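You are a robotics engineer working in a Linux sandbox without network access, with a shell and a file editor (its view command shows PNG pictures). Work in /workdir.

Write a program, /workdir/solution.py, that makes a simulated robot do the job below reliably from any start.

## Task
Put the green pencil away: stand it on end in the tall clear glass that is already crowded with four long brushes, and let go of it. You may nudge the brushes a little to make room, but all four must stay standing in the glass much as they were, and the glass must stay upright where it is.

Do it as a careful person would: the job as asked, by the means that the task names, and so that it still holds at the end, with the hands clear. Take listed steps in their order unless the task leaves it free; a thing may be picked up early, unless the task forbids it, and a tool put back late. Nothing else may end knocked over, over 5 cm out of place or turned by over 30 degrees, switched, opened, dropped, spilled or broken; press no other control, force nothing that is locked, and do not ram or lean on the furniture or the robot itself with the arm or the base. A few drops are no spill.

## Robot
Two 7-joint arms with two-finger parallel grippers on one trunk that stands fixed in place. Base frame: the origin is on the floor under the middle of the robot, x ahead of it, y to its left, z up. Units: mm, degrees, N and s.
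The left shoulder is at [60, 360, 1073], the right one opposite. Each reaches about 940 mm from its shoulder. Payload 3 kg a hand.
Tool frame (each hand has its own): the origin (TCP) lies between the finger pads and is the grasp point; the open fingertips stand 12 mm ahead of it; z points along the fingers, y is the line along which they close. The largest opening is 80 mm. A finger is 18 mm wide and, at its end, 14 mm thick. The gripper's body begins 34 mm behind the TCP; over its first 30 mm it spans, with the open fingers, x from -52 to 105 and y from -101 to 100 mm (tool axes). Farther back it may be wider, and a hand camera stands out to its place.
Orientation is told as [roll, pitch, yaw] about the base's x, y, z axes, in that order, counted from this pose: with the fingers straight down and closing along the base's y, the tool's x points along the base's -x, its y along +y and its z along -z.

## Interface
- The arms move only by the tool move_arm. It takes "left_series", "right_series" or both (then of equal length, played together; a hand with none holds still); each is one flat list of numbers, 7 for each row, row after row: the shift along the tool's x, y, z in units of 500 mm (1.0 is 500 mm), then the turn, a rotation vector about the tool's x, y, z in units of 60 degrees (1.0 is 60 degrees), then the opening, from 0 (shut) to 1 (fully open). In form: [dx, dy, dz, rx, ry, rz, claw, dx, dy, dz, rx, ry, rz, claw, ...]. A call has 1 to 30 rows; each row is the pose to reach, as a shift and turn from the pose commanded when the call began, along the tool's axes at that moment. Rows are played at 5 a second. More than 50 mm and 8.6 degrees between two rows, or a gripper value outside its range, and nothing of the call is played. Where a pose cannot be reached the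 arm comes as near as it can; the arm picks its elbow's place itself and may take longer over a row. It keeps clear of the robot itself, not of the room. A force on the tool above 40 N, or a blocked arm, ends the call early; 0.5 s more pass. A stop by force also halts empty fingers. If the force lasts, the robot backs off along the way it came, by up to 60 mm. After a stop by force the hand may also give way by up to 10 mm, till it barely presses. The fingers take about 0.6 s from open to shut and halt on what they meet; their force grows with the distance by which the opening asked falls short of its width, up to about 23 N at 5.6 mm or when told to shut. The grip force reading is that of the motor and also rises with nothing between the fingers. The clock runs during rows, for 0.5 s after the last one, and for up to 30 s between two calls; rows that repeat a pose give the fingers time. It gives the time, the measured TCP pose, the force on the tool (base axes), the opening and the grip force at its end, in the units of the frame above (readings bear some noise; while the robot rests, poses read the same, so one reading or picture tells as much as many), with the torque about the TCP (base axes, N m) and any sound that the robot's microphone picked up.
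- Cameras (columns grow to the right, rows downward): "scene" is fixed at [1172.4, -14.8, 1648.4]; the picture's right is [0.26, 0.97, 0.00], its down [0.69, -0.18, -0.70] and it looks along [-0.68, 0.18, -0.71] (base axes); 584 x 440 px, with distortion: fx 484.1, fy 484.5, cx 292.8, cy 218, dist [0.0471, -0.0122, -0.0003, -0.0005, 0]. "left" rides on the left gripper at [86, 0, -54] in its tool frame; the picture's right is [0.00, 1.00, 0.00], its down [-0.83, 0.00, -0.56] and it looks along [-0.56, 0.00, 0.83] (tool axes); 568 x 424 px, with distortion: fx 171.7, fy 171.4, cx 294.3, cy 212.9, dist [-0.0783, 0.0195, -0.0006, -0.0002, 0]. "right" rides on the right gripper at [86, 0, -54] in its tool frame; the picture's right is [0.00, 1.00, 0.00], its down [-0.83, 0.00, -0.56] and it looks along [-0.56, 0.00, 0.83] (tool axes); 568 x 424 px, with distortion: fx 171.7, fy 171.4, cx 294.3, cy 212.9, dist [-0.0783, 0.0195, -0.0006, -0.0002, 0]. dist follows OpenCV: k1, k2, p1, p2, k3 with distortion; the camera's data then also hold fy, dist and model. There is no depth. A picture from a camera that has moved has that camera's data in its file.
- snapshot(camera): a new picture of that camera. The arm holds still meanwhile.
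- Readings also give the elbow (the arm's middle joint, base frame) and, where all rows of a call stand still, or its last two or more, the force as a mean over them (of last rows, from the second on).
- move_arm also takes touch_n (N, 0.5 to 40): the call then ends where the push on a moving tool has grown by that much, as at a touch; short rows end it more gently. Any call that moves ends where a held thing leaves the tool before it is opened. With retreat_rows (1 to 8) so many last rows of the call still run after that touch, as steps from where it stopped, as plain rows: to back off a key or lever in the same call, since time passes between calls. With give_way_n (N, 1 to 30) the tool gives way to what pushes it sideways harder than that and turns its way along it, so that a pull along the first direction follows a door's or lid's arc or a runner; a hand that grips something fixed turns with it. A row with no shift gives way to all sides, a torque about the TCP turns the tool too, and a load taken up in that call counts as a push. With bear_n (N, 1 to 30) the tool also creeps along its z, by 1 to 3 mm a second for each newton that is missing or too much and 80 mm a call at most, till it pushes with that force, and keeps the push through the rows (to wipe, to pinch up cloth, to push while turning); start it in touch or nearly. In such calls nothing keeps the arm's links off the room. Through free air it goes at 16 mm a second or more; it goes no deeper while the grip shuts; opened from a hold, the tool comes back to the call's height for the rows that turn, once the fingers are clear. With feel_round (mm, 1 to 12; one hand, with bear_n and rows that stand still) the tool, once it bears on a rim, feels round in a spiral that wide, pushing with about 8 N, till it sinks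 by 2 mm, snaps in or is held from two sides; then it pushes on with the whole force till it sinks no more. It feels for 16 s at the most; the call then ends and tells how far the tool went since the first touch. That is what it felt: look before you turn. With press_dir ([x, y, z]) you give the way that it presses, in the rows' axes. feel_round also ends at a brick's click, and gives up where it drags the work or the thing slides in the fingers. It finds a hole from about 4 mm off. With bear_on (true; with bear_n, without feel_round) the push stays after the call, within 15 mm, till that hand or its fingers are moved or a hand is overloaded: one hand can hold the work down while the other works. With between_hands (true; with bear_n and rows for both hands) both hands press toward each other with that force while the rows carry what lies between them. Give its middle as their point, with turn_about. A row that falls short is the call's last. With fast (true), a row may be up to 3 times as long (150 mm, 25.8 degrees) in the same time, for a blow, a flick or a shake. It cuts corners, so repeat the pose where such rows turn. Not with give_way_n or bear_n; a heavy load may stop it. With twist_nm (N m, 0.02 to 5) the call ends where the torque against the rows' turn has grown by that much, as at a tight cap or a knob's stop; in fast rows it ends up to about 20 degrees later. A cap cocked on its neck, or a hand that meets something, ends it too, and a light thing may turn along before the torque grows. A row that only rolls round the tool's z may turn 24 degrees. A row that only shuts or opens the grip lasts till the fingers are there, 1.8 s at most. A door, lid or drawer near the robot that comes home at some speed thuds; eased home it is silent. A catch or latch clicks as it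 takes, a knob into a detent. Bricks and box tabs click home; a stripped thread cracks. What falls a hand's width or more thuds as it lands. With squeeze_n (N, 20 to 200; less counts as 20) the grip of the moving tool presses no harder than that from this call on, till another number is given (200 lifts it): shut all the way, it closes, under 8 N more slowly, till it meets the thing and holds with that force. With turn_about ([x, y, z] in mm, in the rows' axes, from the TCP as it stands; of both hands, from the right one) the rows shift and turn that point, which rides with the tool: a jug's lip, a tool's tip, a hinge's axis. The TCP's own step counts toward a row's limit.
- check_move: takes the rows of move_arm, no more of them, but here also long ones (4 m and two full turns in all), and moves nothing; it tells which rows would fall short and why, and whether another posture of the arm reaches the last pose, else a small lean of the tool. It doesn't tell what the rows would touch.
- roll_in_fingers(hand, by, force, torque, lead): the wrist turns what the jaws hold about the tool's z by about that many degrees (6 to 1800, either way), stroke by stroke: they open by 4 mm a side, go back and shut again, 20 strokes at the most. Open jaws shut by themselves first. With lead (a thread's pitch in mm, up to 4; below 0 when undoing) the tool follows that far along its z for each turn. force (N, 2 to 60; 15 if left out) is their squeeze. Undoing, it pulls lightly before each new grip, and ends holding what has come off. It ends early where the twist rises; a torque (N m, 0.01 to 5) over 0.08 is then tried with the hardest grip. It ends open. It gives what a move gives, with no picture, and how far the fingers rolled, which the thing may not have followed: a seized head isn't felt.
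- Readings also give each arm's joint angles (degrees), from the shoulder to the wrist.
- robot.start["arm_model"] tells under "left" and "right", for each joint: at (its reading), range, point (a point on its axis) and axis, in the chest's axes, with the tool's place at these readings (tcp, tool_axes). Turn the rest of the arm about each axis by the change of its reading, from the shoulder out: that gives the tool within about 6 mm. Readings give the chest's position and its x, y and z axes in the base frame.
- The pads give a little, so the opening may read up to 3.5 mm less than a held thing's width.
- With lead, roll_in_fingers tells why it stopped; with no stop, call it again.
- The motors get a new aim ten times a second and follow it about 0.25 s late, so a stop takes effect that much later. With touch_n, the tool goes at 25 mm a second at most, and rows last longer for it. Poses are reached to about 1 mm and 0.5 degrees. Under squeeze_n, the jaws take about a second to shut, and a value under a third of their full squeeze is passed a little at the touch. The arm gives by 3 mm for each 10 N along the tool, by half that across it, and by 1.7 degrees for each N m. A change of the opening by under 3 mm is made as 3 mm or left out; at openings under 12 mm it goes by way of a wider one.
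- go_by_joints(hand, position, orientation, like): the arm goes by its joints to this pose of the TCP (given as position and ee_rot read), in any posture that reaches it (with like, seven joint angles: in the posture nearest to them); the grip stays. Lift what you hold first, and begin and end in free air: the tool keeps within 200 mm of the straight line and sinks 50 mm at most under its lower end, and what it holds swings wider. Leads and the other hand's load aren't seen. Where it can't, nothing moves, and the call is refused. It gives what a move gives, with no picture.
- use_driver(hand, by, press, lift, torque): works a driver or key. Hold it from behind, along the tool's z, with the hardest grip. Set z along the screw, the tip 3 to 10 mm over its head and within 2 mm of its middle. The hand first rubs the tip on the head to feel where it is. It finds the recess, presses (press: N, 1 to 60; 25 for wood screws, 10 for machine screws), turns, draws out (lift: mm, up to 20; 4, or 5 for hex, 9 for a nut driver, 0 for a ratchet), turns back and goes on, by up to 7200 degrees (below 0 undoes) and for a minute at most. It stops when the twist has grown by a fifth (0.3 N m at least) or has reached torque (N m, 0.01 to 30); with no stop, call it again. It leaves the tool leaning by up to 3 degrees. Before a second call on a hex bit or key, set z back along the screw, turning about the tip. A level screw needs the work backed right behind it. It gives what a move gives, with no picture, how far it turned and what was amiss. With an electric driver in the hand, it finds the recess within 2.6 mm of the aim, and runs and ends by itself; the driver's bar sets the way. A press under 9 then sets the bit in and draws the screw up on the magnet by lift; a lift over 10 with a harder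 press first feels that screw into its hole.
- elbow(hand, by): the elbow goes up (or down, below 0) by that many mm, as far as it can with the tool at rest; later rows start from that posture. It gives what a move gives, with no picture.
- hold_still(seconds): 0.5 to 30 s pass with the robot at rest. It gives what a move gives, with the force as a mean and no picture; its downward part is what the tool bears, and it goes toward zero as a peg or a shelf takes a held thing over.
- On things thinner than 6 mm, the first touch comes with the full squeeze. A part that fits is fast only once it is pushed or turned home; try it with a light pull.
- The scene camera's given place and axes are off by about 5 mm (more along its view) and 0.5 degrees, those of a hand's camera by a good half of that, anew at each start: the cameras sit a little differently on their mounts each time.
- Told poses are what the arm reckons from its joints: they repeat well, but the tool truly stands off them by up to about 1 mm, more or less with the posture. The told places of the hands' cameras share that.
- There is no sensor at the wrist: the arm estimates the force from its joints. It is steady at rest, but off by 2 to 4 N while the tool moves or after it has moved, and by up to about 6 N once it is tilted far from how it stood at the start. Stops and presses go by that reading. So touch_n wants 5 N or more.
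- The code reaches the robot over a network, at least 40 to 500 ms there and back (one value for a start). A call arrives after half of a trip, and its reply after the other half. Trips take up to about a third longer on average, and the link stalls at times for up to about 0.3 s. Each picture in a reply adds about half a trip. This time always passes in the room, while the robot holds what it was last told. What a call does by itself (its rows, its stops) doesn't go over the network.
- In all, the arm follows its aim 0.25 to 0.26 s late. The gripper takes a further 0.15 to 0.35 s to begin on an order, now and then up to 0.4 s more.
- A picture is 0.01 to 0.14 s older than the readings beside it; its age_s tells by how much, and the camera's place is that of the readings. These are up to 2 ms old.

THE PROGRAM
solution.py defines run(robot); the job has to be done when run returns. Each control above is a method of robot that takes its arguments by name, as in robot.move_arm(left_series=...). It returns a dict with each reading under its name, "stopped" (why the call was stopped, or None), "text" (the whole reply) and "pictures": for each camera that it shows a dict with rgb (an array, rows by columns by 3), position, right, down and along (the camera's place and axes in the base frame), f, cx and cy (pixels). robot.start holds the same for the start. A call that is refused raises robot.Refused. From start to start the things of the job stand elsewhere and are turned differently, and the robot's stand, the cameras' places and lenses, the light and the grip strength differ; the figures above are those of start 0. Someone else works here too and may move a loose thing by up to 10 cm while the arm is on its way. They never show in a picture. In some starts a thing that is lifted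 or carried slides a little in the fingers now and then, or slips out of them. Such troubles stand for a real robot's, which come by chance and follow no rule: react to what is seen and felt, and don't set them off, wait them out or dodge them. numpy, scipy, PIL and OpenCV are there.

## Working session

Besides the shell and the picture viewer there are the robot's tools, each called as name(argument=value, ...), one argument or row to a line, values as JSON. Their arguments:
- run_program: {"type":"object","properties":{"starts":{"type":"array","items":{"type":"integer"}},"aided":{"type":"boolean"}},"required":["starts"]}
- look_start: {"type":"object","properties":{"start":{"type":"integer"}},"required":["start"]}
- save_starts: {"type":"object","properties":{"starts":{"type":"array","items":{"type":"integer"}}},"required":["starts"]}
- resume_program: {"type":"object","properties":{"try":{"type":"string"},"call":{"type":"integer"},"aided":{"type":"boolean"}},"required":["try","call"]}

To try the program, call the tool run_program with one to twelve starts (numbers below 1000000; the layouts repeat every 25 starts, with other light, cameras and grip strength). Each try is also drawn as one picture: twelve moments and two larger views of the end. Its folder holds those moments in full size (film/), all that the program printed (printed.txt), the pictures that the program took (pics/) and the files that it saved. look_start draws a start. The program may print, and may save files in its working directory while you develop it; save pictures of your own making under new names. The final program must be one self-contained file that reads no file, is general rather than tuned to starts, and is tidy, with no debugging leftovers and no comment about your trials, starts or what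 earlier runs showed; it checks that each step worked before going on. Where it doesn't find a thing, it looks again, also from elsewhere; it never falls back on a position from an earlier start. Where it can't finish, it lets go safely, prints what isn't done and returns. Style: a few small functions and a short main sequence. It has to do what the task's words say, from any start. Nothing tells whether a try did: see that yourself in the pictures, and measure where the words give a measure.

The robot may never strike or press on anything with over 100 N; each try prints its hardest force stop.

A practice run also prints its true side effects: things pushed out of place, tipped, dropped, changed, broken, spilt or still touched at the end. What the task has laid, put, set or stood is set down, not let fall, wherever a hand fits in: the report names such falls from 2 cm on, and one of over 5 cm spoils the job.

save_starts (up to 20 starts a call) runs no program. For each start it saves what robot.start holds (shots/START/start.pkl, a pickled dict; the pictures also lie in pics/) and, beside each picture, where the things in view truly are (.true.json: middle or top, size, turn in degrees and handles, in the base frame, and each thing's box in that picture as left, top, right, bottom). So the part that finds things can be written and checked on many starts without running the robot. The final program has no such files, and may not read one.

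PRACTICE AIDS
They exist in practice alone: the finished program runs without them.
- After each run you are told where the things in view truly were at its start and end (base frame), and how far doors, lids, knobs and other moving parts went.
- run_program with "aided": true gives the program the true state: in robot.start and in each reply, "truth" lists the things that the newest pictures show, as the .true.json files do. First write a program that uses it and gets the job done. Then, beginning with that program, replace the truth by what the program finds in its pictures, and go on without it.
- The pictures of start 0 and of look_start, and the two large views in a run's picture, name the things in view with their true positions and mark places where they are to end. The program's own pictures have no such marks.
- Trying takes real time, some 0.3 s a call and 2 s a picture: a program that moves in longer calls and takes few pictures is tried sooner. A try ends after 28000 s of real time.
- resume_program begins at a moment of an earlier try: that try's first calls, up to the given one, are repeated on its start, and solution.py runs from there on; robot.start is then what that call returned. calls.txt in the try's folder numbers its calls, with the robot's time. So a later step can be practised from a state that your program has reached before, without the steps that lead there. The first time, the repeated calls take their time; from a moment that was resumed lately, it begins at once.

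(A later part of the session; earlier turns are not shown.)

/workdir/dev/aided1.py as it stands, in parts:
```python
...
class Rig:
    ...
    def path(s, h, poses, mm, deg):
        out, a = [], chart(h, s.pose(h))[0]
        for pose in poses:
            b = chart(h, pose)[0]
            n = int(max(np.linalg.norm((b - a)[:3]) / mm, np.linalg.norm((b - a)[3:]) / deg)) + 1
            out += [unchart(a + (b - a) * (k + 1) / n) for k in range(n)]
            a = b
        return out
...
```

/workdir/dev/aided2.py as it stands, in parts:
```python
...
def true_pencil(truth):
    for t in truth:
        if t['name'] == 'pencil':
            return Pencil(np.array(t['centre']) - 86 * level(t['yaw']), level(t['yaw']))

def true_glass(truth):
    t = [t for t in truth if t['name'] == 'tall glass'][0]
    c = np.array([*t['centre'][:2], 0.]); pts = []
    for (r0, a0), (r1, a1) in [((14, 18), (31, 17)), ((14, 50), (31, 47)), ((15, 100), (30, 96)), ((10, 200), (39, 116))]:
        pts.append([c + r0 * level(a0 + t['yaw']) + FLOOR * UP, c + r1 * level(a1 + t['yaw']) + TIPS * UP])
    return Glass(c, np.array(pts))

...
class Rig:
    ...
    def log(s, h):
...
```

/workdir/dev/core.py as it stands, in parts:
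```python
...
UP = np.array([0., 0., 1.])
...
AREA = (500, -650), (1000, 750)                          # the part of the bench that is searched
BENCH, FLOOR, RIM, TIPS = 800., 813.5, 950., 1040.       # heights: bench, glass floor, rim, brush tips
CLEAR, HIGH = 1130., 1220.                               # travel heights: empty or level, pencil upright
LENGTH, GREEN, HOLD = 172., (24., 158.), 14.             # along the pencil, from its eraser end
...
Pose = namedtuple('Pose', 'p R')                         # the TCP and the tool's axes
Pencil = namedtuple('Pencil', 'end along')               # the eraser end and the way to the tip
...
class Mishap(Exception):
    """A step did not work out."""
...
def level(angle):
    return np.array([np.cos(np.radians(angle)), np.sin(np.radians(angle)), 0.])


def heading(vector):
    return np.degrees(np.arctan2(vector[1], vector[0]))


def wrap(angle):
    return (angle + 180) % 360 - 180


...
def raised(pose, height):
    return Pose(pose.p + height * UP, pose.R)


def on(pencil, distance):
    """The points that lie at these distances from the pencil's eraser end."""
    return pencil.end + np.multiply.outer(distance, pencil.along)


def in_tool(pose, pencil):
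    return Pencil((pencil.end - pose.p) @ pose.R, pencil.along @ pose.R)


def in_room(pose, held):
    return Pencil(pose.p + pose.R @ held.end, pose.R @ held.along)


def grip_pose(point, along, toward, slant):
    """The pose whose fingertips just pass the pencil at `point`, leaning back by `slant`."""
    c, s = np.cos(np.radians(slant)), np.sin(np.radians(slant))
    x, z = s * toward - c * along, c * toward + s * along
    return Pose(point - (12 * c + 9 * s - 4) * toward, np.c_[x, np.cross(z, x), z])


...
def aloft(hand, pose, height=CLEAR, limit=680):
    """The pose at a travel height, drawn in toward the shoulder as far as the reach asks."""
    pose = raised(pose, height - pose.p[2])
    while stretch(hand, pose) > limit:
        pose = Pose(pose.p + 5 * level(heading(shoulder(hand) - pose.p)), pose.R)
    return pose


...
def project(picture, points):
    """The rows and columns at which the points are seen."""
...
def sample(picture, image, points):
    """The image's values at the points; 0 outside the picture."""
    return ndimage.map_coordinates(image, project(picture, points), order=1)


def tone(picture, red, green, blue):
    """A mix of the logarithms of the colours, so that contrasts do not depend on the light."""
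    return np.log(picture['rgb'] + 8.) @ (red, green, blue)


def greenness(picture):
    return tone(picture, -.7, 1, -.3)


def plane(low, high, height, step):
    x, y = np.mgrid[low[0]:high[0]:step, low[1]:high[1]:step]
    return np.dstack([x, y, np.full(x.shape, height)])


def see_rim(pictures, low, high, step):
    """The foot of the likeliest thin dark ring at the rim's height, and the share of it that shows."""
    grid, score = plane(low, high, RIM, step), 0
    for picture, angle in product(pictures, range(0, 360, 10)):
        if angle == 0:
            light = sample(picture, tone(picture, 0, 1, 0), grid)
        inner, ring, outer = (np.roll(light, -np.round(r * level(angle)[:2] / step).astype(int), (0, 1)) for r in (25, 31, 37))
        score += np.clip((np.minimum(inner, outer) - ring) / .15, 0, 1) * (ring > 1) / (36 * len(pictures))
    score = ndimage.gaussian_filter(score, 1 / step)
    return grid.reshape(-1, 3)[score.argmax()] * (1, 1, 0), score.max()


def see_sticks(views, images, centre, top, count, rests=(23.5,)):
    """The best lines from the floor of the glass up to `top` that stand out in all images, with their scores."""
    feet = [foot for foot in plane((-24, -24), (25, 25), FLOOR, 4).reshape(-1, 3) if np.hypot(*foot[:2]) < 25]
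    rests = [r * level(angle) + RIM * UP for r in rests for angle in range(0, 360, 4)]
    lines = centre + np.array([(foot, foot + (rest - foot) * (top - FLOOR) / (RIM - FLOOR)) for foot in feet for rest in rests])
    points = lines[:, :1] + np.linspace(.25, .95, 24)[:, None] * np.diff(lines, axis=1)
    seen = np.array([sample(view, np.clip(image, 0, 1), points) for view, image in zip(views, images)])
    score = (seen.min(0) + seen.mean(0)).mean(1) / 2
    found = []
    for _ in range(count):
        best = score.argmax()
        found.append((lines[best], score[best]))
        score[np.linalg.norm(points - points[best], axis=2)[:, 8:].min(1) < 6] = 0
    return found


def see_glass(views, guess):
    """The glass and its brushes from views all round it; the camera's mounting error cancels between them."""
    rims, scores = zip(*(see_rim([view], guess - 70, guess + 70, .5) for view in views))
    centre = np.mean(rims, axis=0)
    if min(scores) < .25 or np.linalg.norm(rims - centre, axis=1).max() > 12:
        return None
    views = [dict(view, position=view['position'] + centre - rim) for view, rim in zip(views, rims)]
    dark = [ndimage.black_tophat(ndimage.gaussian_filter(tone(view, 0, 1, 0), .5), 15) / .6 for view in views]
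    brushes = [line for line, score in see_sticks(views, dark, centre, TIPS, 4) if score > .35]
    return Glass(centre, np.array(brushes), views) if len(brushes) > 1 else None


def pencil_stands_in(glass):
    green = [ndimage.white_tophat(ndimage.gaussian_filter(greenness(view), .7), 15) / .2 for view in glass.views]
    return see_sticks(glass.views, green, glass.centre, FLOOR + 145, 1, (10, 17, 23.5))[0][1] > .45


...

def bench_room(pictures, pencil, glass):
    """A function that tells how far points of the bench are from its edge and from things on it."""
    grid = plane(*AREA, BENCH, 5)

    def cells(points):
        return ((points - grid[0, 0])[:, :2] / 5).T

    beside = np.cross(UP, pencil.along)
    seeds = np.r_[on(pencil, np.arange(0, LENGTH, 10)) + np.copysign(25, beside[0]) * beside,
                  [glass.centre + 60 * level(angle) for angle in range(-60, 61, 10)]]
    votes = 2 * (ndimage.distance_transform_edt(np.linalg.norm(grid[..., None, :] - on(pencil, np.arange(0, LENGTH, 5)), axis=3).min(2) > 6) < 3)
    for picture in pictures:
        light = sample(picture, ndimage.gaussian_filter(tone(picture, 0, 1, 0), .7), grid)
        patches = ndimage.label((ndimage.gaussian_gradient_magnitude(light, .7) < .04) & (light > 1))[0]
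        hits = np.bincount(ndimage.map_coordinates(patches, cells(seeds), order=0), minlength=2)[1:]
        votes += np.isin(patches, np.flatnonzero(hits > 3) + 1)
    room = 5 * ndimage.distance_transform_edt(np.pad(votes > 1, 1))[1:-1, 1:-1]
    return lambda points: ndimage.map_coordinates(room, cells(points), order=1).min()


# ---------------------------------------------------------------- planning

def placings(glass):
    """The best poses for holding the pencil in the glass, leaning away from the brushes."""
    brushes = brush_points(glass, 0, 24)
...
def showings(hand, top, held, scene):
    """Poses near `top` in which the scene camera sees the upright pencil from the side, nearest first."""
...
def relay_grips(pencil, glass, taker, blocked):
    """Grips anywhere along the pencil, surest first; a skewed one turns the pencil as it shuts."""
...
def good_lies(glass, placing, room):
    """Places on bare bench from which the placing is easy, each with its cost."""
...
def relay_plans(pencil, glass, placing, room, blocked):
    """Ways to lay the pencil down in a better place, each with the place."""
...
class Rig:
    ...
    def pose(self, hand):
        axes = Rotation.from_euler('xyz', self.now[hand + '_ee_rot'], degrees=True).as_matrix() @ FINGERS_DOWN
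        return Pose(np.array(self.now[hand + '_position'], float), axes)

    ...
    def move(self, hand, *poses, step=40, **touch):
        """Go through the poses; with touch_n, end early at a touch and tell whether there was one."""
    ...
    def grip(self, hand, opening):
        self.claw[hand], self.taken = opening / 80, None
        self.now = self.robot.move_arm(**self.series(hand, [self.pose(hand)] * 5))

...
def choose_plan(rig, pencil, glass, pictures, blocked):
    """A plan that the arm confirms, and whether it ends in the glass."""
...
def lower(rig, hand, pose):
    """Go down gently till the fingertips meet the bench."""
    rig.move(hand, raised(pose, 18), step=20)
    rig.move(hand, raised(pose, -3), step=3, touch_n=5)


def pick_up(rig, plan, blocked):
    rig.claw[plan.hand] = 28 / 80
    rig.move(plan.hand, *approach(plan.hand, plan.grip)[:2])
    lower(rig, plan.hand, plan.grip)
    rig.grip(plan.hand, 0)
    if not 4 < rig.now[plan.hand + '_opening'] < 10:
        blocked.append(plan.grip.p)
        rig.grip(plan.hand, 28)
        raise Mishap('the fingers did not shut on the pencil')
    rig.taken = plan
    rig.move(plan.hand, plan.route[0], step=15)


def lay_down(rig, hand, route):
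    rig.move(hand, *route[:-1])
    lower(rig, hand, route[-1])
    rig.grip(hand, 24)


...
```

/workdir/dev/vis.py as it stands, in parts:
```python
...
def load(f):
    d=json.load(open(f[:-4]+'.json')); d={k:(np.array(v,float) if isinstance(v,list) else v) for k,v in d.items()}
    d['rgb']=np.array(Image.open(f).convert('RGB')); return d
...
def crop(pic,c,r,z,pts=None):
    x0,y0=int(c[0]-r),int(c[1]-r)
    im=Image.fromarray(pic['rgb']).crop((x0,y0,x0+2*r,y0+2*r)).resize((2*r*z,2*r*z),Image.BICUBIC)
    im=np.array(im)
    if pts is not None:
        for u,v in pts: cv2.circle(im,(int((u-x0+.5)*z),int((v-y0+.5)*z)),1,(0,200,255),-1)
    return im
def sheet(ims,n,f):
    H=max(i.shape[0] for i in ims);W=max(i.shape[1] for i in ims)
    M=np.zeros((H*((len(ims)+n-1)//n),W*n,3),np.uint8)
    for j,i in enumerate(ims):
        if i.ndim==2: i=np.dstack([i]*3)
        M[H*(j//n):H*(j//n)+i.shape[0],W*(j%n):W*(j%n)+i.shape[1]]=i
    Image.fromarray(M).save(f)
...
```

View /tmp/s.png

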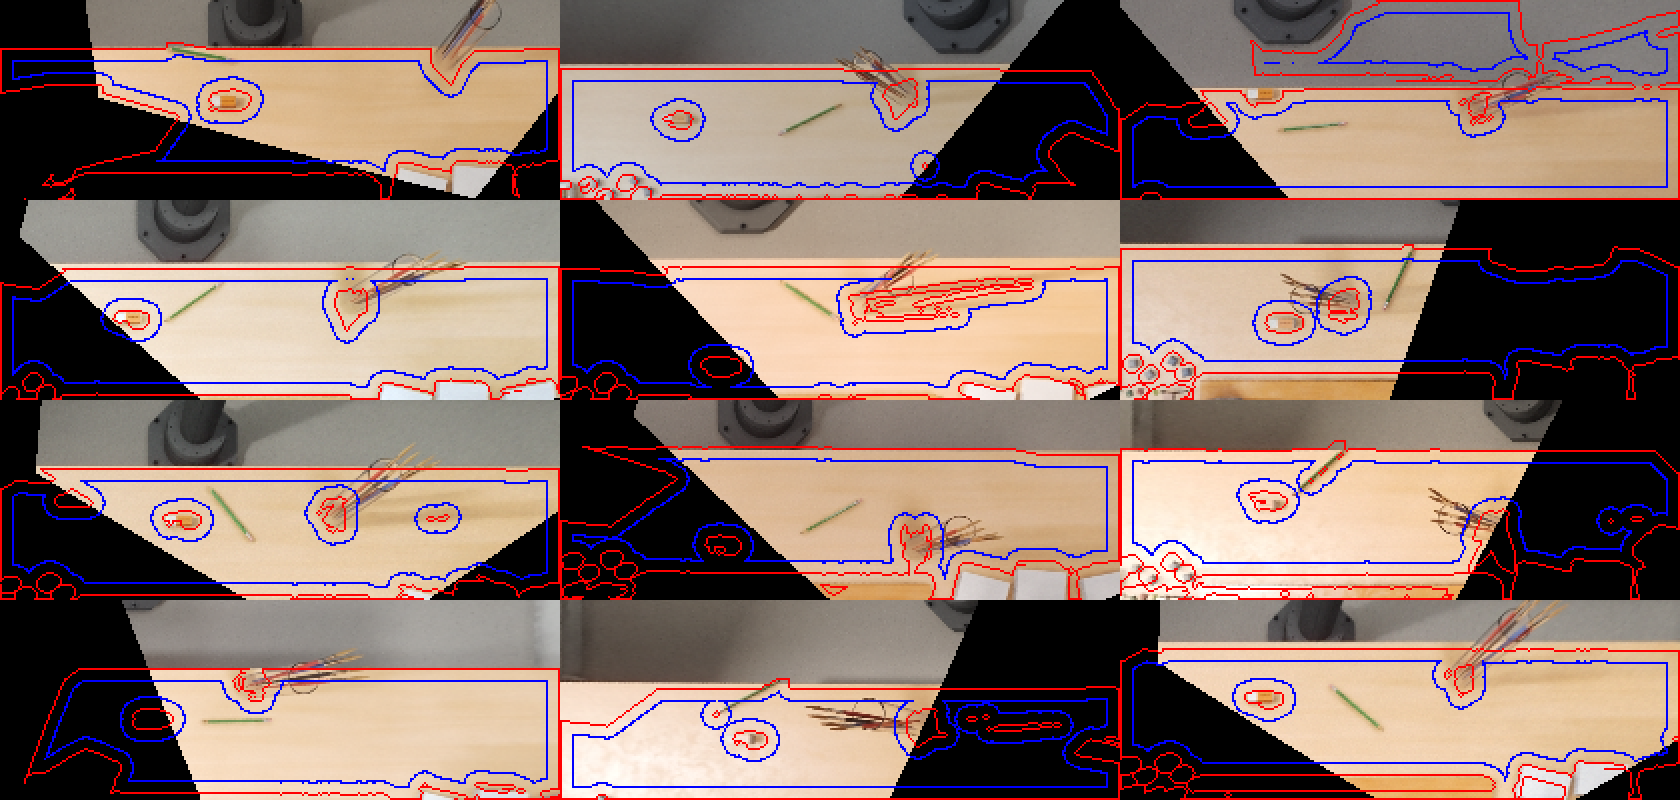

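```bash
cd /workdir && python - <<'E'
import re
s=open('dev/core.py').read()
a=s.index('def see_rim'); b=s.index('def see_sticks')
s=s[:a]+'''def see_rim(pictures, low, high, step):
    """The foot of the likeliest thin dark ring at the rim's height, and the share of it that shows."""
    grid, inside = plane(np.subtract(low, 40), np.add(high, 40), RIM, step), np.s_[int(40 / step):-int(40 / step)]
    score = 0
    for picture in pictures:
        light = sample(picture, tone(picture, 0, 1, 0), grid)
        for angle in range(0, 360, 10):
            inner, ring, outer = (np.roll(light, -np.round(r / step * level(angle)[:2]).astype(int), (0, 1)) for r in (25, 31, 37))
            score += np.clip((np.minimum(inner, outer) - ring) / .15, 0, 1) * (ring > 1) / (36 * len(pictures))
    score = ndimage.gaussian_filter(score, 1 / step)[inside, inside]
    return grid[inside, inside].reshape(-1, 3)[score.argmax()] * (1, 1, 0), score.max()


'''+s[b:]
s=s.replace('''    rims, scores = zip(*(see_rim([view], guess - 70, guess + 70, .5) for view in views))
    centre = np.mean(rims, axis=0)
    if min(scores) < .25 or np.linalg.norm(rims - centre, axis=1).max() > 12:
        return None
''','''    guess, _ = see_rim(views, guess - 40, guess + 40, 2)
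    rims, scores = zip(*(see_rim([view], guess - 12, guess + 12, .5) for view in views))
    if np.mean(scores) < .35:
        return None
    centre = np.mean(rims, axis=0)
''')
a=s.index('def bench_room'); b=s.index('# ---------------------------------------------------------------- planning')
s=s[:a]+'''def bench_room(pictures, pencil, glass):
    """A function that tells how far points of the bench are from its edge and from things on it."""
    grid, beside = plane(*AREA, BENCH, 5), np.cross(UP, pencil.along)
    line = on(pencil, np.arange(0, LENGTH, 5))
    seeds = np.r_[line[::2] + np.copysign(25, beside[0]) * beside, [glass.centre + 60 * level(a) for a in range(-60, 61, 10)]]

    def at(chart, points):
        return ndimage.map_coordinates(chart, (points - grid[0, 0]).T[:2] / 5, order=0)

    def seeded(smooth):
        patches = ndimage.label(ndimage.binary_opening(smooth, iterations=2))[0]
        return np.isin(patches, np.flatnonzero(np.bincount(at(patches, seeds))[1:] > 3) + 1)

    votes = 0
    for picture in pictures:
        light, warmth = (sample(picture, ndimage.gaussian_filter(tone(picture, *mix), .7), grid) for mix in ((0, 1, 0), (1, 0, -1)))
        edges = np.hypot(*(ndimage.gaussian_gradient_magnitude(chart, .7) for chart in (light, warmth)))
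        votes += seeded((edges < .04) & (light > 1))
    under_pencil = np.linalg.norm(grid[:, :, None] - line, axis=3).min(2) < 18
    room = 5 * ndimage.distance_transform_edt(np.pad(seeded((votes > 1) | under_pencil), 1))[1:-1, 1:-1]
    return lambda points: at(room, points).min()


'''+s[b:]
s=s.replace('''    green = [ndimage.white_tophat(ndimage.gaussian_filter(greenness(view), .7), 15) / .2 for view in glass.views]
    return see_sticks(glass.views, green, glass.centre, FLOOR + 145, 1, (10, 17, 23.5))[0][1] > .45
''','''    bench, green = plane(glass.centre - (0, 100, 0), glass.centre + 100, BENCH, 5), []
    for view in glass.views:
        image = ndimage.gaussian_filter(tone(view, -.5, 1, -.5), .7)
        green.append((image - np.median(sample(view, image, bench)) - .03) / .12)
    return see_sticks(glass.views, green, glass.centre, FLOOR + 145, 1, (10, 17, 23.5))[0][1] > .1
''')
s=s.replace('''    """Go down gently till the fingertips meet the bench."""
    rig.move(hand, raised(pose, 18), step=20)
    rig.move(hand, raised(pose, -3), step=3, touch_n=5)
''','''    """Go down gently till the fingertips meet the bench; tell whether they did."""
    rig.move(hand, raised(pose, 18), step=20)
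    return rig.move(hand, raised(pose, -6), step=3, touch_n=5)
''')
s=s.replace('''    lower(rig, plan.hand, plan.grip)
    rig.grip(plan.hand, 0)''','''    if not lower(rig, plan.hand, plan.grip):
        rig.move(plan.hand, plan.grip)
    rig.grip(plan.hand, 0)''')
s=s.replace('''    lower(rig, hand, route[-1])
    rig.grip(hand, 24)''','''    if not lower(rig, hand, route[-1]) and route[-1] is not rig.taken.grip:
        raise Mishap('no bench was felt under the pencil')
    rig.grip(hand, 24)''')
open('dev/core.py','w').write(s)
E
cat > /tmp/a.py <<'E'
import sys,time; sys.path.insert(0,'dev')
import pickle
from core import *
import aided2, vis
np.set_printoptions(suppress=True,precision=1,linewidth=200)
L={i:pickle.load(open(f'runs/005_start{i}/log.pkl','rb')) for i in range(12)}
ims=[]
class R:
    def reaches(s,p): return True
for i in L:
    tg=aided2.true_glass(L[i][2]['truth']); scene=L[i][2]['pic']
    g=see_glass([e['pic'] for e in L[i] if e['name']=='survey'],tg.centre)
    p=Pencil(*aided2.true_pencil([e for e in L[i] if e['name']=='aloft'][0]['truth']))
    pics=[scene,*g.views,[e['pic'] for e in L[i] if e['name']=='aloft'][0]]
    room=bench_room(pics,p,g)
    grid=plane(*AREA,BENCH,5)
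    rgb=np.dstack([sample(scene,scene['rgb'][...,c],grid) for c in range(3)])
    M=room.__closure__[1].cell_contents
    rgb[(M>0)&(M<=6)]=(255,0,0); rgb[(M>30)&(M<=36)]=(0,0,255)
    ims.append(cv2.resize(rgb,None,fx=2,fy=2,interpolation=0))
    o=placings(g)
    plan,d=choose_plan(R(),p,g,pics,[])
    print(i,[(x.hand[0],x.slant,round(heading(x.seat.R[:,2]))) for x in o][:7],d,plan and (plan.hand,len(plan.route),plan.route[-1].p))
    if not plan:
        for x in o:
            held=in_tool(grip_pose(on(p,HOLD),p.along,-UP,x.slant),p)
            print('   ',len(list(showings(x.hand,aloft(x.hand,x.seat,HIGH,710),held,scene))),len(list(good_lies(g,x,room))),len(relay_grips(p,g,x.hand,[])),len(list(relay_plans(p,g,x,room,[]))))
vis.sheet(ims,3,'/tmp/s.png')
E
python /tmp/a.py
```

```text
0 [('l', 0, -108), ('l', 10, -108), ('l', 20, -107), ('l', 0, -90), ('l', 10, -90), ('l', 20, -90), ('l', 20, -113)] True ('left', 7, array([634.6, 486.4, 971. ]))
1 [('l', 0, 42), ('l', 10, 42), ('l', 20, 43), ('l', 10, 54), ('l', 20, 55), ('l', 0, 54), ('l', 20, 31)] False ('left', 7, array([782.8, 479. , 814.5]))
2 [('l', 10, 48), ('l', 20, 49), ('l', 10, 54), ('l', 20, 55), ('l', 0, 48), ('l', 0, 54), ('l', 10, 72)] False ('right', 3, array([775., -50., 812.]))
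3 [('l', 20, -53), ('l', 20, -59), ('l', 10, -53), ('l', 10, -59), ('l', 0, -48), ('r', 10, 6), ('l', 0, -60)] True ('left', 7, array([738.5, 222. , 971.4]))
4 [('l', 20, -92), ('l', 10, -91), ('l', 10, -97), ('l', 0, -95), ('l', 20, -98), ('l', 0, -89)] False ('right', 3, array([ 700. , -100. ,  813.6]))
5 [('r', 0, 78), ('r', 10, 79), ('r', 20, 79), ('r', 0, 90), ('r', 10, 90), ('r', 20, 91), ('r', 20, 67)] False ('right', 7, array([ 725. , -400. ,  813.6]))
6 [('l', 20, -65), ('l', 10, -65), ('r', 10, -12), ('l', 0, -60), ('l', 20, -53), ('l', 10, -53), ('r', 20, -5)] False ('right', 3, array([ 700., -100.,  812.]))
7 [('l', 20, -77), ('l', 0, -72), ('l', 10, -71), ('l', 20, -71), ('l', 10, -77), ('l', 20, -53), ('l', 10, -54)] True ('left', 7, array([838.3, 243.7, 971.3]))
8 [('l', 10, 67), ('l', 20, 67), ('l', 0, 72), ('l', 10, 73), ('l', 0, 66), ('l', 20, 73)] False ('left', 3, array([750. ,  50. , 813.6]))
9 [('r', 20, 109), ('r', 10, 109), ('r', 20, 103), ('r', 10, 85), ('r', 20, 85), ('r', 0, 90), ('r', 10, 91)] False ('right', 3, array([ 709.5, -292. ,  814.5]))
10 [('l', 20, -65), ('l', 10, -65), ('l', 0, -66), ('l', 10, -77), ('l', 20, -77), ('l', 0, -78), ('l', 20, -53)] False ('right', 3, array([775., -50., 812.]))
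11 [('l', 20, -83), ('l', 0, -78), ('l', 10, -77), ('l', 0, -72), ('l', 10, -71), ('l', 20, -71), ('r', 0, -18)] True ('right', 7, array([673.1, 193.1, 970.9]))
```

View /tmp/s.png

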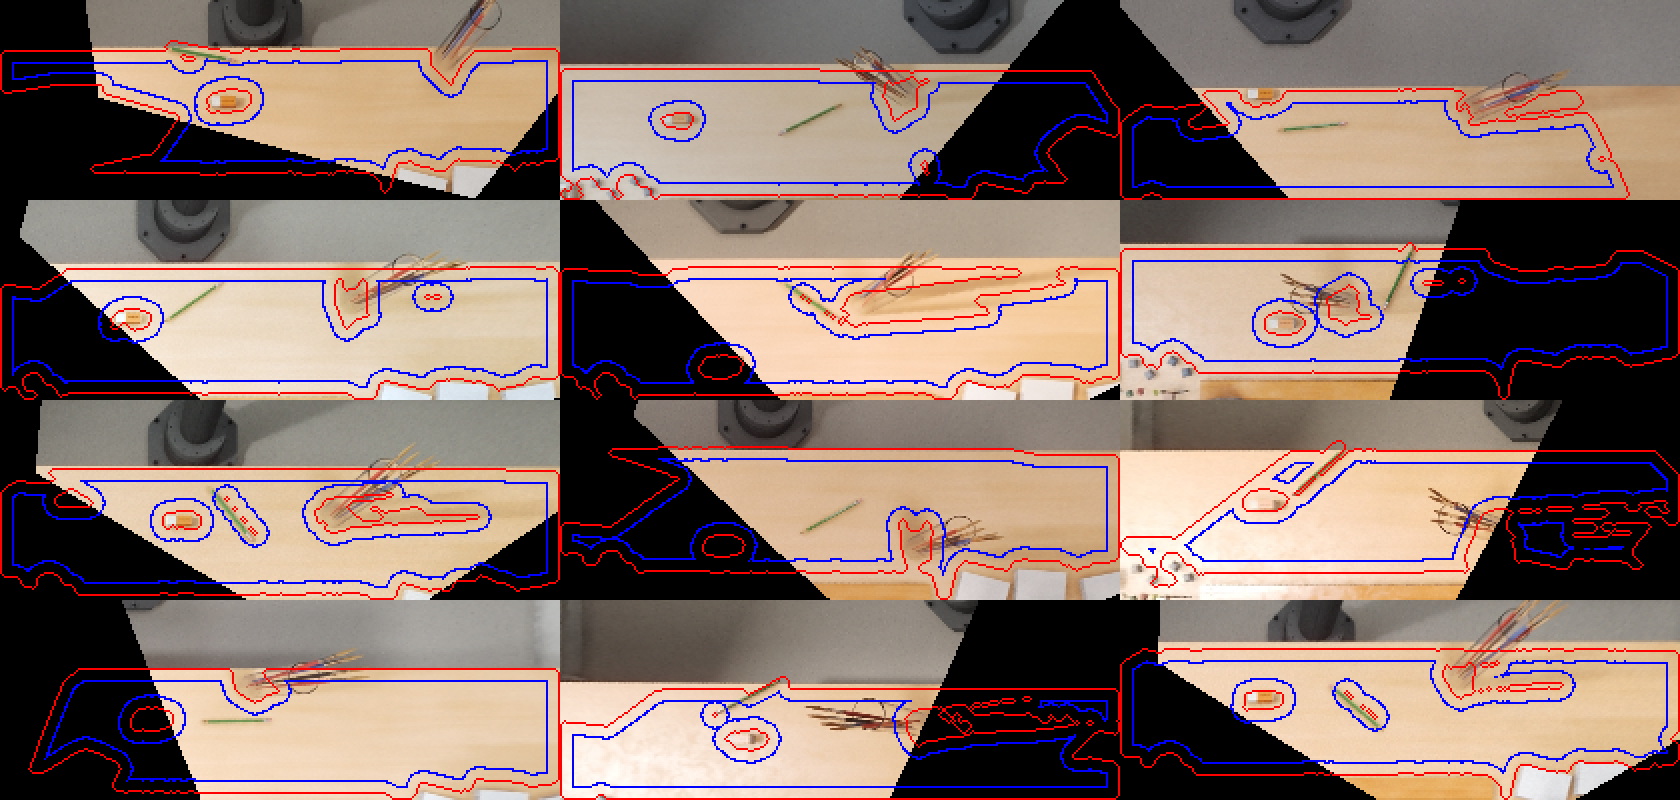

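```bash
cd /workdir && sed -i 's/min(2) < 18/min(2) < 24/' dev/core.py && cat dev/core.py dev/harness.py > solution.py && python -c "import ast;ast.parse(open('solution.py').read())" && rm -f trace.txt
```

```text
(no output)
```

run_program(
  starts=[0,2,4,7,8,11],
  aided=true,
)

```text
start 0: the program ran to its end; ended at 109 s after 47 calls; force stops 0; side effects: none; picture: runs/006_start0/film.png
truly, at the start (base frame, mm): pencil middle [631.0, -140.0, 804.0], turned -101.0 degrees; tall glass middle [641.0, 468.0, 875.0], turned -169.0 degrees; art brush middle [623.0, 458.0, 926.0], turned -151.0 degrees; art brush middle [631.0, 449.0, 926.0], turned -119.0 degrees; art brush middle [648.0, 447.0, 926.0], turned -71.0 degrees; art brush middle [657.0, 456.0, 924.0], turned -75.0 degrees
truly, at the end (base frame, mm): pencil middle [642.0, 484.0, 899.0], turned -96.0 degrees; tall glass middle [641.0, 468.0, 875.0], turned -169.0 degrees; art brush middle [623.0, 458.0, 926.0], turned -151.0 degrees; art brush middle [631.0, 449.0, 926.0], turned -120.0 degrees; art brush middle [648.0, 447.0, 926.0], turned -71.0 degrees; art brush middle [657.0, 456.0, 924.0], turned -75.0 degrees
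find_glass [642.  466.7] n4 err [ 1.  -1.3] [0.3s]
find_pencil [ 630.3 -141.7] -101 err 1.8 -0.4 -0.1 [2.1s]
choose_plan DIRECT left slant 0 n7 to [644. 492.] way -102 checks 1 [0.4s]
see_sag -2.25 inhand [ 1.  -0.2  0.6] sag 0.6 [0.1s]
find_glass [642.  466.8] n4 err [ 1.  -1.2] [0.2s]
Done: the pencil stands in the glass, and the brushes are as they were.

start 2: the program ran to its end; ended at 243 s after 105 calls; force stops 0; side effects: none; picture: runs/006_start2/film.png
truly, at the start (base frame, mm): pencil middle [811.0, -169.0, 804.0], turned -84.0 degrees; tall glass middle [770.0, 231.0, 875.0], turned -22.0 degrees; art brush middle [791.0, 229.0, 926.0], turned -3.0 degrees; art brush middle [789.0, 241.0, 926.0], turned 28.0 degrees; art brush middle [775.0, 252.0, 926.0], turned 76.0 degrees; art brush middle [763.0, 249.0, 924.0], turned 73.0 degrees; eraser middle [729.0, -300.0, 806.0], turned -90.0 degrees
truly, at the end (base frame, mm): pencil middle [770.0, 214.0, 899.0], turned 62.0 degrees; tall glass middle [770.0, 231.0, 875.0], turned -22.0 degrees; art brush middle [791.0, 229.0, 926.0], turned -3.0 degrees; art brush middle [789.0, 241.0, 926.0], turned 28.0 degrees; art brush middle [775.0, 252.0, 926.0], turned 76.0 degrees; art brush middle [763.0, 249.0, 924.0], turned 73.0 degrees; eraser middle [729.0, -300.0, 806.0], turned -90.0 degrees
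truly, parts that move: engraver emergency stop slides from 0 (shut) to 6 (open) mm: 0 at the start, 0 to 0 on the way, 0 at the end
find_glass [768.2 231.3] n4 err [-1.8  0.3] [0.3s]
find_pencil [ 809.5 -169.2] -84 err 0.0 -1.5 -0.3 [2.1s]
choose_plan RELAY right slant 0 n3 to [775. -50.] way 0 checks 2 [1.0s]
Trying again: the fingers did not shut on the pencil
find_glass [768.2 231.5] n4 err [-1.8  0.5] [0.2s]
find_pencil [ 824.8 -105. ] -84 err -0.2 -2.2 -0.3 [2.0s]
choose_plan RELAY right slant 22 n3 to [750. -50.] way 90 checks 3 [0.9s]
find_glass [768.3 231.7] n4 err [-1.7  0.7] [0.3s]
find_pencil [750.2 -50.7] -90 err 0.7 -0.8 0.3 [2.2s]
choose_plan DIRECT left slant 0 n7 to [767. 209.] way 48 checks 1 [0.6s]
see_sag 0.75 inhand [2.4 0.8 3.4] sag 2.9 [0.1s]
find_glass [768.2 231.5] n4 err [-1.8  0.5] [0.3s]
Done: the pencil stands in the glass, and the brushes are as they were.

start 4: the program ran to its end; ended at 178 s after 77 calls; force stops 0; side effects: none; picture: runs/006_start4/film.png
truly, at the start (base frame, mm): pencil middle [766.0, -39.0, 804.0], turned -124.0 degrees; tall glass middle [772.0, 92.0, 875.0], turned 114.0 degrees; art brush middle [758.0, 107.0, 926.0], turned 133.0 degrees; art brush middle [751.0, 98.0, 926.0], turned 164.0 degrees; art brush middle [753.0, 80.0, 926.0], turned -148.0 degrees; art brush middle [764.0, 73.0, 924.0], turned -151.0 degrees
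truly, at the end (base frame, mm): pencil middle [784.0, 99.0, 898.0], turned -132.0 degrees; tall glass middle [772.0, 92.0, 875.0], turned 114.0 degrees; art brush middle [758.0, 107.0, 926.0], turned 133.0 degrees; art brush middle [751.0, 98.0, 926.0], turned 164.0 degrees; art brush middle [753.0, 80.0, 926.0], turned -148.0 degrees; art brush middle [765.0, 72.0, 925.0], turned -154.0 degrees
truly, parts that move: engraver emergency stop slides from 0 (shut) to 6 (open) mm: 0 at the start, 0 to 0 on the way, 0 at the end
find_glass [771.2  91. ] n4 err [-0.8 -1. ] [0.3s]
find_pencil [765.9 -39. ] -123 err 0.0 -0.1 0.5 [2.1s]
choose_plan RELAY right slant 12 n3 to [ 750. -100.] way 105 checks 2 [1.1s]
find_glass [771.5  91.5] n4 err [-0.5 -0.5] [0.2s]
find_pencil [ 751.  -100.3] -74 err 0.3 -0.0 0.6 [2.1s]
choose_plan DIRECT left slant 0 n7 to [794. 112.] way -95 checks 1 [0.5s]
see_sag -2.25 inhand [ 0.2 -0.1 -0.6] sag -0.5 [0.1s]
find_glass [770.8  91.2] n4 err [-1.2 -0.8] [0.3s]
Done: the pencil stands in the glass, and the brushes are as they were.

start 7: the program ran to its end; ended at 329 s after 140 calls; force stops 0; side effects: none; picture: runs/006_start7/film.png
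truly, at the start (base frame, mm): pencil middle [779.0, 29.0, 804.0], turned -61.0 degrees; tall glass middle [859.0, 238.0, 875.0], turned -94.0 degrees; art brush middle [864.0, 217.0, 926.0], turned -76.0 degrees; art brush middle [875.0, 223.0, 926.0], turned -44.0 degrees; art brush middle [881.0, 239.0, 926.0], turned 4.0 degrees; art brush middle [875.0, 250.0, 924.0], turned 1.0 degrees
truly, at the end (base frame, mm): pencil middle [851.0, 249.0, 898.0], turned -88.0 degrees; tall glass middle [859.0, 238.0, 875.0], turned -94.0 degrees; art brush middle [864.0, 217.0, 926.0], turned -75.0 degrees; art brush middle [875.0, 223.0, 926.0], turned -44.0 degrees; art brush middle [881.0, 239.0, 926.0], turned 4.0 degrees; art brush middle [875.0, 250.0, 924.0], turned 1.0 degrees
truly, parts that move: engraver emergency stop slides from 0 (shut) to 6 (open) mm: 0 at the start, 0 to 0 on the way, 0 at the end; engraver hood turns from 0 (shut) to 135 (open) degrees: -0 at the start, -0 to -0 on the way, -0 at the end
find_glass [857.3 239.2] n4 err [-1.7  1.2] [0.3s]
find_pencil [777.7  30.2] -61 err -1.6 -0.6 -0.2 [2.1s]
choose_plan DIRECT left slant 10 n7 to [839. 239.] way -65 checks 1 [0.5s]
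Trying again: the pencil has slipped out of the fingers
find_glass [857.2 239.2] n4 err [-1.8  1.2] [0.3s]
find_pencil [775.9  32.3] -61 err -2.5 0.2 -0.4 [2.0s]
choose_plan DIRECT left slant 10 n7 to [839. 239.] way -65 checks 1 [0.5s]
Trying again: the pencil has slipped out of the fingers
find_glass [857.2 239.2] n4 err [-1.8  1.2] [0.3s]
find_pencil [759.2  57.9] -60 err -2.0 0.2 -0.4 [2.3s]
choose_plan DIRECT left slant 10 n7 to [839. 239.] way -65 checks 1 [0.5s]
Trying again: the pencil has slipped out of the fingers
find_glass [857.2 239.2] n4 err [-1.8  1.2] [0.3s]
find_pencil [756.6  58.7] -61 err -2.1 -0.4 -0.1 [2.1s]
choose_plan DIRECT left slant 10 n7 to [839. 239.] way -65 checks 1 [0.5s]
Trying again: the pencil has slipped out of the fingers
find_glass [857.3 239.2] n4 err [-1.7  1.2] [0.3s]
find_pencil [755.2  60.3] -61 err -2.8 -0.4 -0.1 [2.2s]
choose_plan DIRECT left slant 10 n7 to [839. 239.] way -65 checks 1 [0.6s]
see_sag 2.25 inhand [1.  0.3 6.2] sag 4.9 [0.1s]
find_glass [857.2 239.2] n4 err [-1.8  1.2] [0.3s]
Done: the pencil stands in the glass, and the brushes are as they were.

start 8: the program ran to its end; ended at 174 s after 75 calls; force stops 0; side effects: none; picture: runs/006_start8/film.png
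truly, at the start (base frame, mm): pencil middle [668.0, -166.0, 804.0], turned 131.0 degrees; tall glass middle [810.0, 282.0, 875.0], turned 36.0 degrees; art brush middle [822.0, 299.0, 926.0], turned 54.0 degrees; art brush middle [811.0, 304.0, 926.0], turned 86.0 degrees; art brush middle [795.0, 298.0, 926.0], turned 134.0 degrees; art brush middle [790.0, 286.0, 924.0], turned 131.0 degrees
truly, at the end (base frame, mm): pencil middle [827.0, 286.0, 899.0], turned -153.0 degrees; tall glass middle [810.0, 282.0, 875.0], turned 36.0 degrees; art brush middle [822.0, 299.0, 926.0], turned 54.0 degrees; art brush middle [811.0, 304.0, 926.0], turned 86.0 degrees; art brush middle [795.0, 298.0, 926.0], turned 133.0 degrees; art brush middle [790.0, 286.0, 924.0], turned 130.0 degrees
truly, parts that move: engraver emergency stop slides from 0 (shut) to 6 (open) mm: 0 at the start, 0 to 0 on the way, 0 at the end; engraver hood turns from 0 (shut) to 135 (open) degrees: -0 at the start, -0 to -0 on the way, -0 at the end; engraver park button slides from 0 (shut) to 3 (open) mm: -0 at the start, -0 to -0 on the way, -0 at the end
find_glass [806.8 282.8] n4 err [-3.2  0.8] [0.3s]
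find_pencil [ 666.3 -165.8] 131 err 1.3 1.1 0.3 [2.1s]
choose_plan RELAY left slant 12 n3 to [725.   0.] way 60 checks 3 [1.3s]
find_glass [806.8 282.8] n4 err [-3.2  0.8] [0.2s]
find_pencil [725.   2.] -120 err 1.0 -1.7 -0.0 [2.0s]
choose_plan DIRECT left slant 20 n7 to [819. 269.] way 67 checks 1 [0.5s]
see_sag 0.75 inhand [0.8 0.4 0.1] sag 0.4 [0.1s]
find_glass [806.8 283. ] n4 err [-3.2  1. ] [0.3s]
Done: the pencil stands in the glass, and the brushes are as they were.

start 11: the program ran to its end; ended at 200 s after 92 calls; force stops 0; side effects: none; picture: runs/006_start11/film.png
truly, at the start (base frame, mm): pencil middle [774.0, -62.0, 804.0], turned 50.0 degrees; tall glass middle [697.0, 195.0, 875.0], turned -106.0 degrees; art brush middle [698.0, 174.0, 926.0], turned -88.0 degrees; art brush middle [709.0, 177.0, 926.0], turned -56.0 degrees; art brush middle [719.0, 192.0, 926.0], turned -8.0 degrees; art brush middle [715.0, 204.0, 924.0], turned -11.0 degrees
truly, at the end (base frame, mm): pencil middle [686.0, 206.0, 899.0], turned -75.0 degrees; tall glass middle [697.0, 195.0, 875.0], turned -106.0 degrees; art brush middle [698.0, 174.0, 926.0], turned -88.0 degrees; art brush middle [709.0, 177.0, 926.0], turned -56.0 degrees; art brush middle [719.0, 192.0, 926.0], turned -8.0 degrees; art brush middle [715.0, 204.0, 924.0], turned -12.0 degrees
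truly, parts that move: engraver emergency stop slides from 0 (shut) to 6 (open) mm: 0 at the start, 0 to 0 on the way, 0 at the end
find_glass [696.8 194.7] n4 err [-0.2 -0.3] [0.3s]
find_pencil [772.4 -62.4] 49 err -1.3 1.0 -0.7 [2.1s]
choose_plan DIRECT right slant 20 n7 to [672. 205.] way -12 checks 1 [0.2s]
Trying again: the fingers did not shut on the pencil
find_glass [696.7 194.7] n4 err [-0.3 -0.3] [0.3s]
find_pencil [750.7  24.6] 49 err -1.1 0.7 -0.1 [2.0s]
choose_plan DIRECT left slant 20 n7 to [680. 213.] way -77 checks 1 [0.1s]
Trying again: the pencil has slipped out of the fingers
find_glass [696.7 194.8] n4 err [-0.3 -0.2] [0.3s]
find_pencil [748.2  23.6] 49 err -0.8 0.3 -0.4 [2.1s]
choose_plan DIRECT left slant 20 n7 to [680. 214.] way -77 checks 1 [0.2s]
see_sag -3.0 inhand [-1.2  0.4  0.5] sag -0.1 [0.1s]
find_glass [696.7 194.7] n4 err [-0.3 -0.3] [0.3s]
Done: the pencil stands in the glass, and the brushes are as they were.
```

```bash
cd /workdir && grep -E "^(pick_up|lower|grip|stand_in|lay_down)" runs/006_start7/trace.txt | sed -e 's/stopped in row \([0-9]*\) (left hand): the force on the tool changed by as much as was asked/T\1/' -e 's/\[ *-\?[0-9]\+ \+-\?[0-9]\+ [-0-9 ]*\]//' | cut -c1-200 | sed -n '3,7p;10,14p;17,21p;24,28p;31,48p'
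cat > /tmp/a.py <<'E'
import sys,time; sys.path.insert(0,'dev')
import pickle
from core import *
import vis
ims=[]
for i in (0,2,4,7,8,11):
    e=[e for e in pickle.load(open(f'runs/006_start{i}/log.pkl','rb')) if e['held']][-1]
    h,held=e['held']; pose=Pose(*e['poses'][h]); pen=in_room(pose,Pencil(*held))
    uv=project(e['pic'],on(pen,np.array([0,24,60,100,158,172.])))[::-1].T
    ims.append(vis.crop(e['pic'],uv[3],60,5,uv))
    t=[t for t in e['truth'] if t['name']=='pencil'][0]
    print(i,t, np.round(pen.along,3), round(wrap(heading(pose.R[:,2])-heading(e['pic']['position']-pose.p))))
vis.sheet(ims,3,'/tmp/s.png')
E
python /tmp/a.py
```

```text
lower left [742.6  93.7 812.5] err [-0.5  0.4  5.1]  F [-0.1, -0.7, 1.9] open 27.9 t 50.2  T9; the commanded pose now lies on the row's line, as far along as the tool got
grip 0 6.8 F [-0.1, -0.7, 1.8] [742.6  93.6 812.5]
pick_up left [743.9  92.7 883.3] err [ 0.8 -0.6 -0.1]  F [0.8, -1.7, 0.8] open 6.8 t 54.2  inhand [-2.2  0.7 -0.2] sag -0.7 
stand_in_glass left [ 742.3   93.7 1018.9] err [-156.4 -145.5 -201.1]  F [0.2, -0.4, -0.1] open 0.0 t 55.8  inhand [ 34.8  -0.3 202.4] sag 63.8 stopped in row 4 (left hand): the held thing left the to
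pick_up left [743.2  95.8 884.4] err [1.8 0.3 1. ]  F [0.3, -1.7, 1.2] open 28.6 t 100.9  
grip 0 6.8 F [0.9, -0.8, 1.9] [740.6  95.5 812.3]
pick_up left [742.1  95.6 883. ] err [ 0.7  0.1 -0.4]  F [0.4, -1.0, 0.8] open 6.8 t 109.1  inhand [-2.4  0.5  2.7] sag 1.4 
stand_in_glass left [ 741.4   95.3 1026.8] err [-157.1 -143.9 -193.2]  F [-0.1, -1.2, 1.5] open 0.0 t 110.7  inhand [ 64.8  -1.9 205.2] sag 71.5 stopped in row 5 (left hand): the held thing left the t
pick_up left [722.2 120.6 881.6] err [-1.4  0.1 -1.8]  F [1.2, -1.9, 1.5] open 27.9 t 155.7  
lower left [723.9 120.2 831.3] err [ 0.3 -0.3 -0.1]  F [0.5, 0.1, 1.2] open 27.9 t 157.1  
pick_up left [723.3 121.3 882.8] err [-0.3  0.8 -0.6]  F [0.5, -1.5, 0.0] open 6.8 t 163.6  inhand [-2.1  0.3 -0.1] sag -0.5 
stand_in_glass left [ 722.6  121.  1106.9] err [-175.9 -118.2 -113.1]  F [0.1, -1.2, 0.8] open 0.0 t 165.7  inhand [ 50.9  -0.3 289.3] sag 69.2 stopped in row 7 (left hand): the held thing left the to
pick_up left [722.3 121.9 882.4] err [ 0.4  0.2 -1. ]  F [1.0, -1.9, 2.0] open 27.9 t 210.8  
lower left [722.3 122.5 831. ] err [ 0.4  0.8 -0.4]  F [0.6, -0.8, 1.9] open 27.9 t 212.2  
lower left [721.9 121.7 812.6] err [ 0.  -0.   5.2]  F [1.0, -1.7, 1.2] open 27.9 t 214.8  T8; the commanded pose now lies on the row's line, as far along as the tool got
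pick_up left [720.6 123.7 882.1] err [ 0.2  0.4 -1.3]  F [0.0, -1.4, -0.4] open 28.6 t 264.8  
lower left [719.9 123.7 832.6] err [-0.5  0.4  1.2]  F [0.7, -0.7, 0.2] open 28.6 t 266.2  
lower left [720.9 123.3 812.7] err [0.5 0.  5.3]  F [0.7, -1.5, 0.7] open 28.6 t 268.8  T9; the commanded pose now lies on the row's line, as far along as the tool got
grip 0 6.8 F [0.7, -1.5, 0.3] [720.9 123.3 812.7]
pick_up left [719.9 122.9 882.7] err [-0.5 -0.4 -0.7]  F [0.9, 0.4, -1.1] open 6.8 t 272.8  inhand [-1.9 -1.  -0.5] sag -0.8 
stand_in_glass left [839.  238.6 985.3] err [ 0.3 -0.6 -0. ]  F [0.9, 0.2, 1.3] open 6.5 t 292.9  inhand [-1.4  0.   7.8] sag 5.3 
stand_in_glass left [839.  238.8 974.6] err [ 0.3 -0.4 12.3]  F [1.6, 1.4, 1.9] open 6.5 t 295.0  inhand [-0.7  1.   7.4] sag 5.2 T6; the commanded pose now lies on the row's line, as far along as the
grip 15 14.6 F [1.4, 1.5, 1.4] [838.2 239.3 974.6]
stand_in_glass left [ 838.7  239.2 1010.7] err [-0.   0.  -0.6]  F [0.8, 0.1, 1.0] open 14.6 t 298.9  
stand_in_glass left [ 839.6  240.  1219.9] err [ 0.9  0.8 -0.1]  F [2.8, 0.4, 0.7] open 14.6 t 301.1  
0 {'name': 'pencil', 'centre': [640.0, 480.0, 1150.0], 'size': [172.0, 8.0, 8.0], 'yaw': -93.0, 'tilt': 92, 'foot_top_z': [1064.0, 1236.0]} [-0.    -0.045 -0.999] -58
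2 {'name': 'pencil', 'centre': [778.0, 218.0, 1151.0], 'size': [172.0, 8.0, 8.0], 'yaw': 61.0, 'tilt': 94, 'foot_top_z': [1065.0, 1237.0]} [ 0.003  0.056 -0.998] 92
4 {'name': 'pencil', 'centre': [783.0, 39.0, 1151.0], 'size': [172.0, 8.0, 8.0], 'yaw': -148.0, 'tilt': 98, 'foot_top_z': [1065.0, 1236.0]} [-0.136 -0.083 -0.987] -36
7 {'name': 'pencil', 'centre': [913.0, 233.0, 1147.0], 'size': [172.0, 8.0, 8.0], 'yaw': -1.0, 'tilt': 94, 'foot_top_z': [1061.0, 1233.0]} [ 0.019  0.05  -0.999] 37
8 {'name': 'pencil', 'centre': [823.0, 276.0, 1149.0], 'size': [172.0, 8.0, 8.0], 'yaw': 132.0, 'tilt': 90, 'foot_top_z': [1063.0, 1235.0]} [-0.035  0.039 -0.999] -40
11 {'name': 'pencil', 'centre': [681.0, 201.0, 1148.0], 'size': [172.0, 8.0, 8.0], 'yaw': -39.0, 'tilt': 93, 'foot_top_z': [1062.0, 1234.0]} [ 0.043 -0.033 -0.999] -40
```

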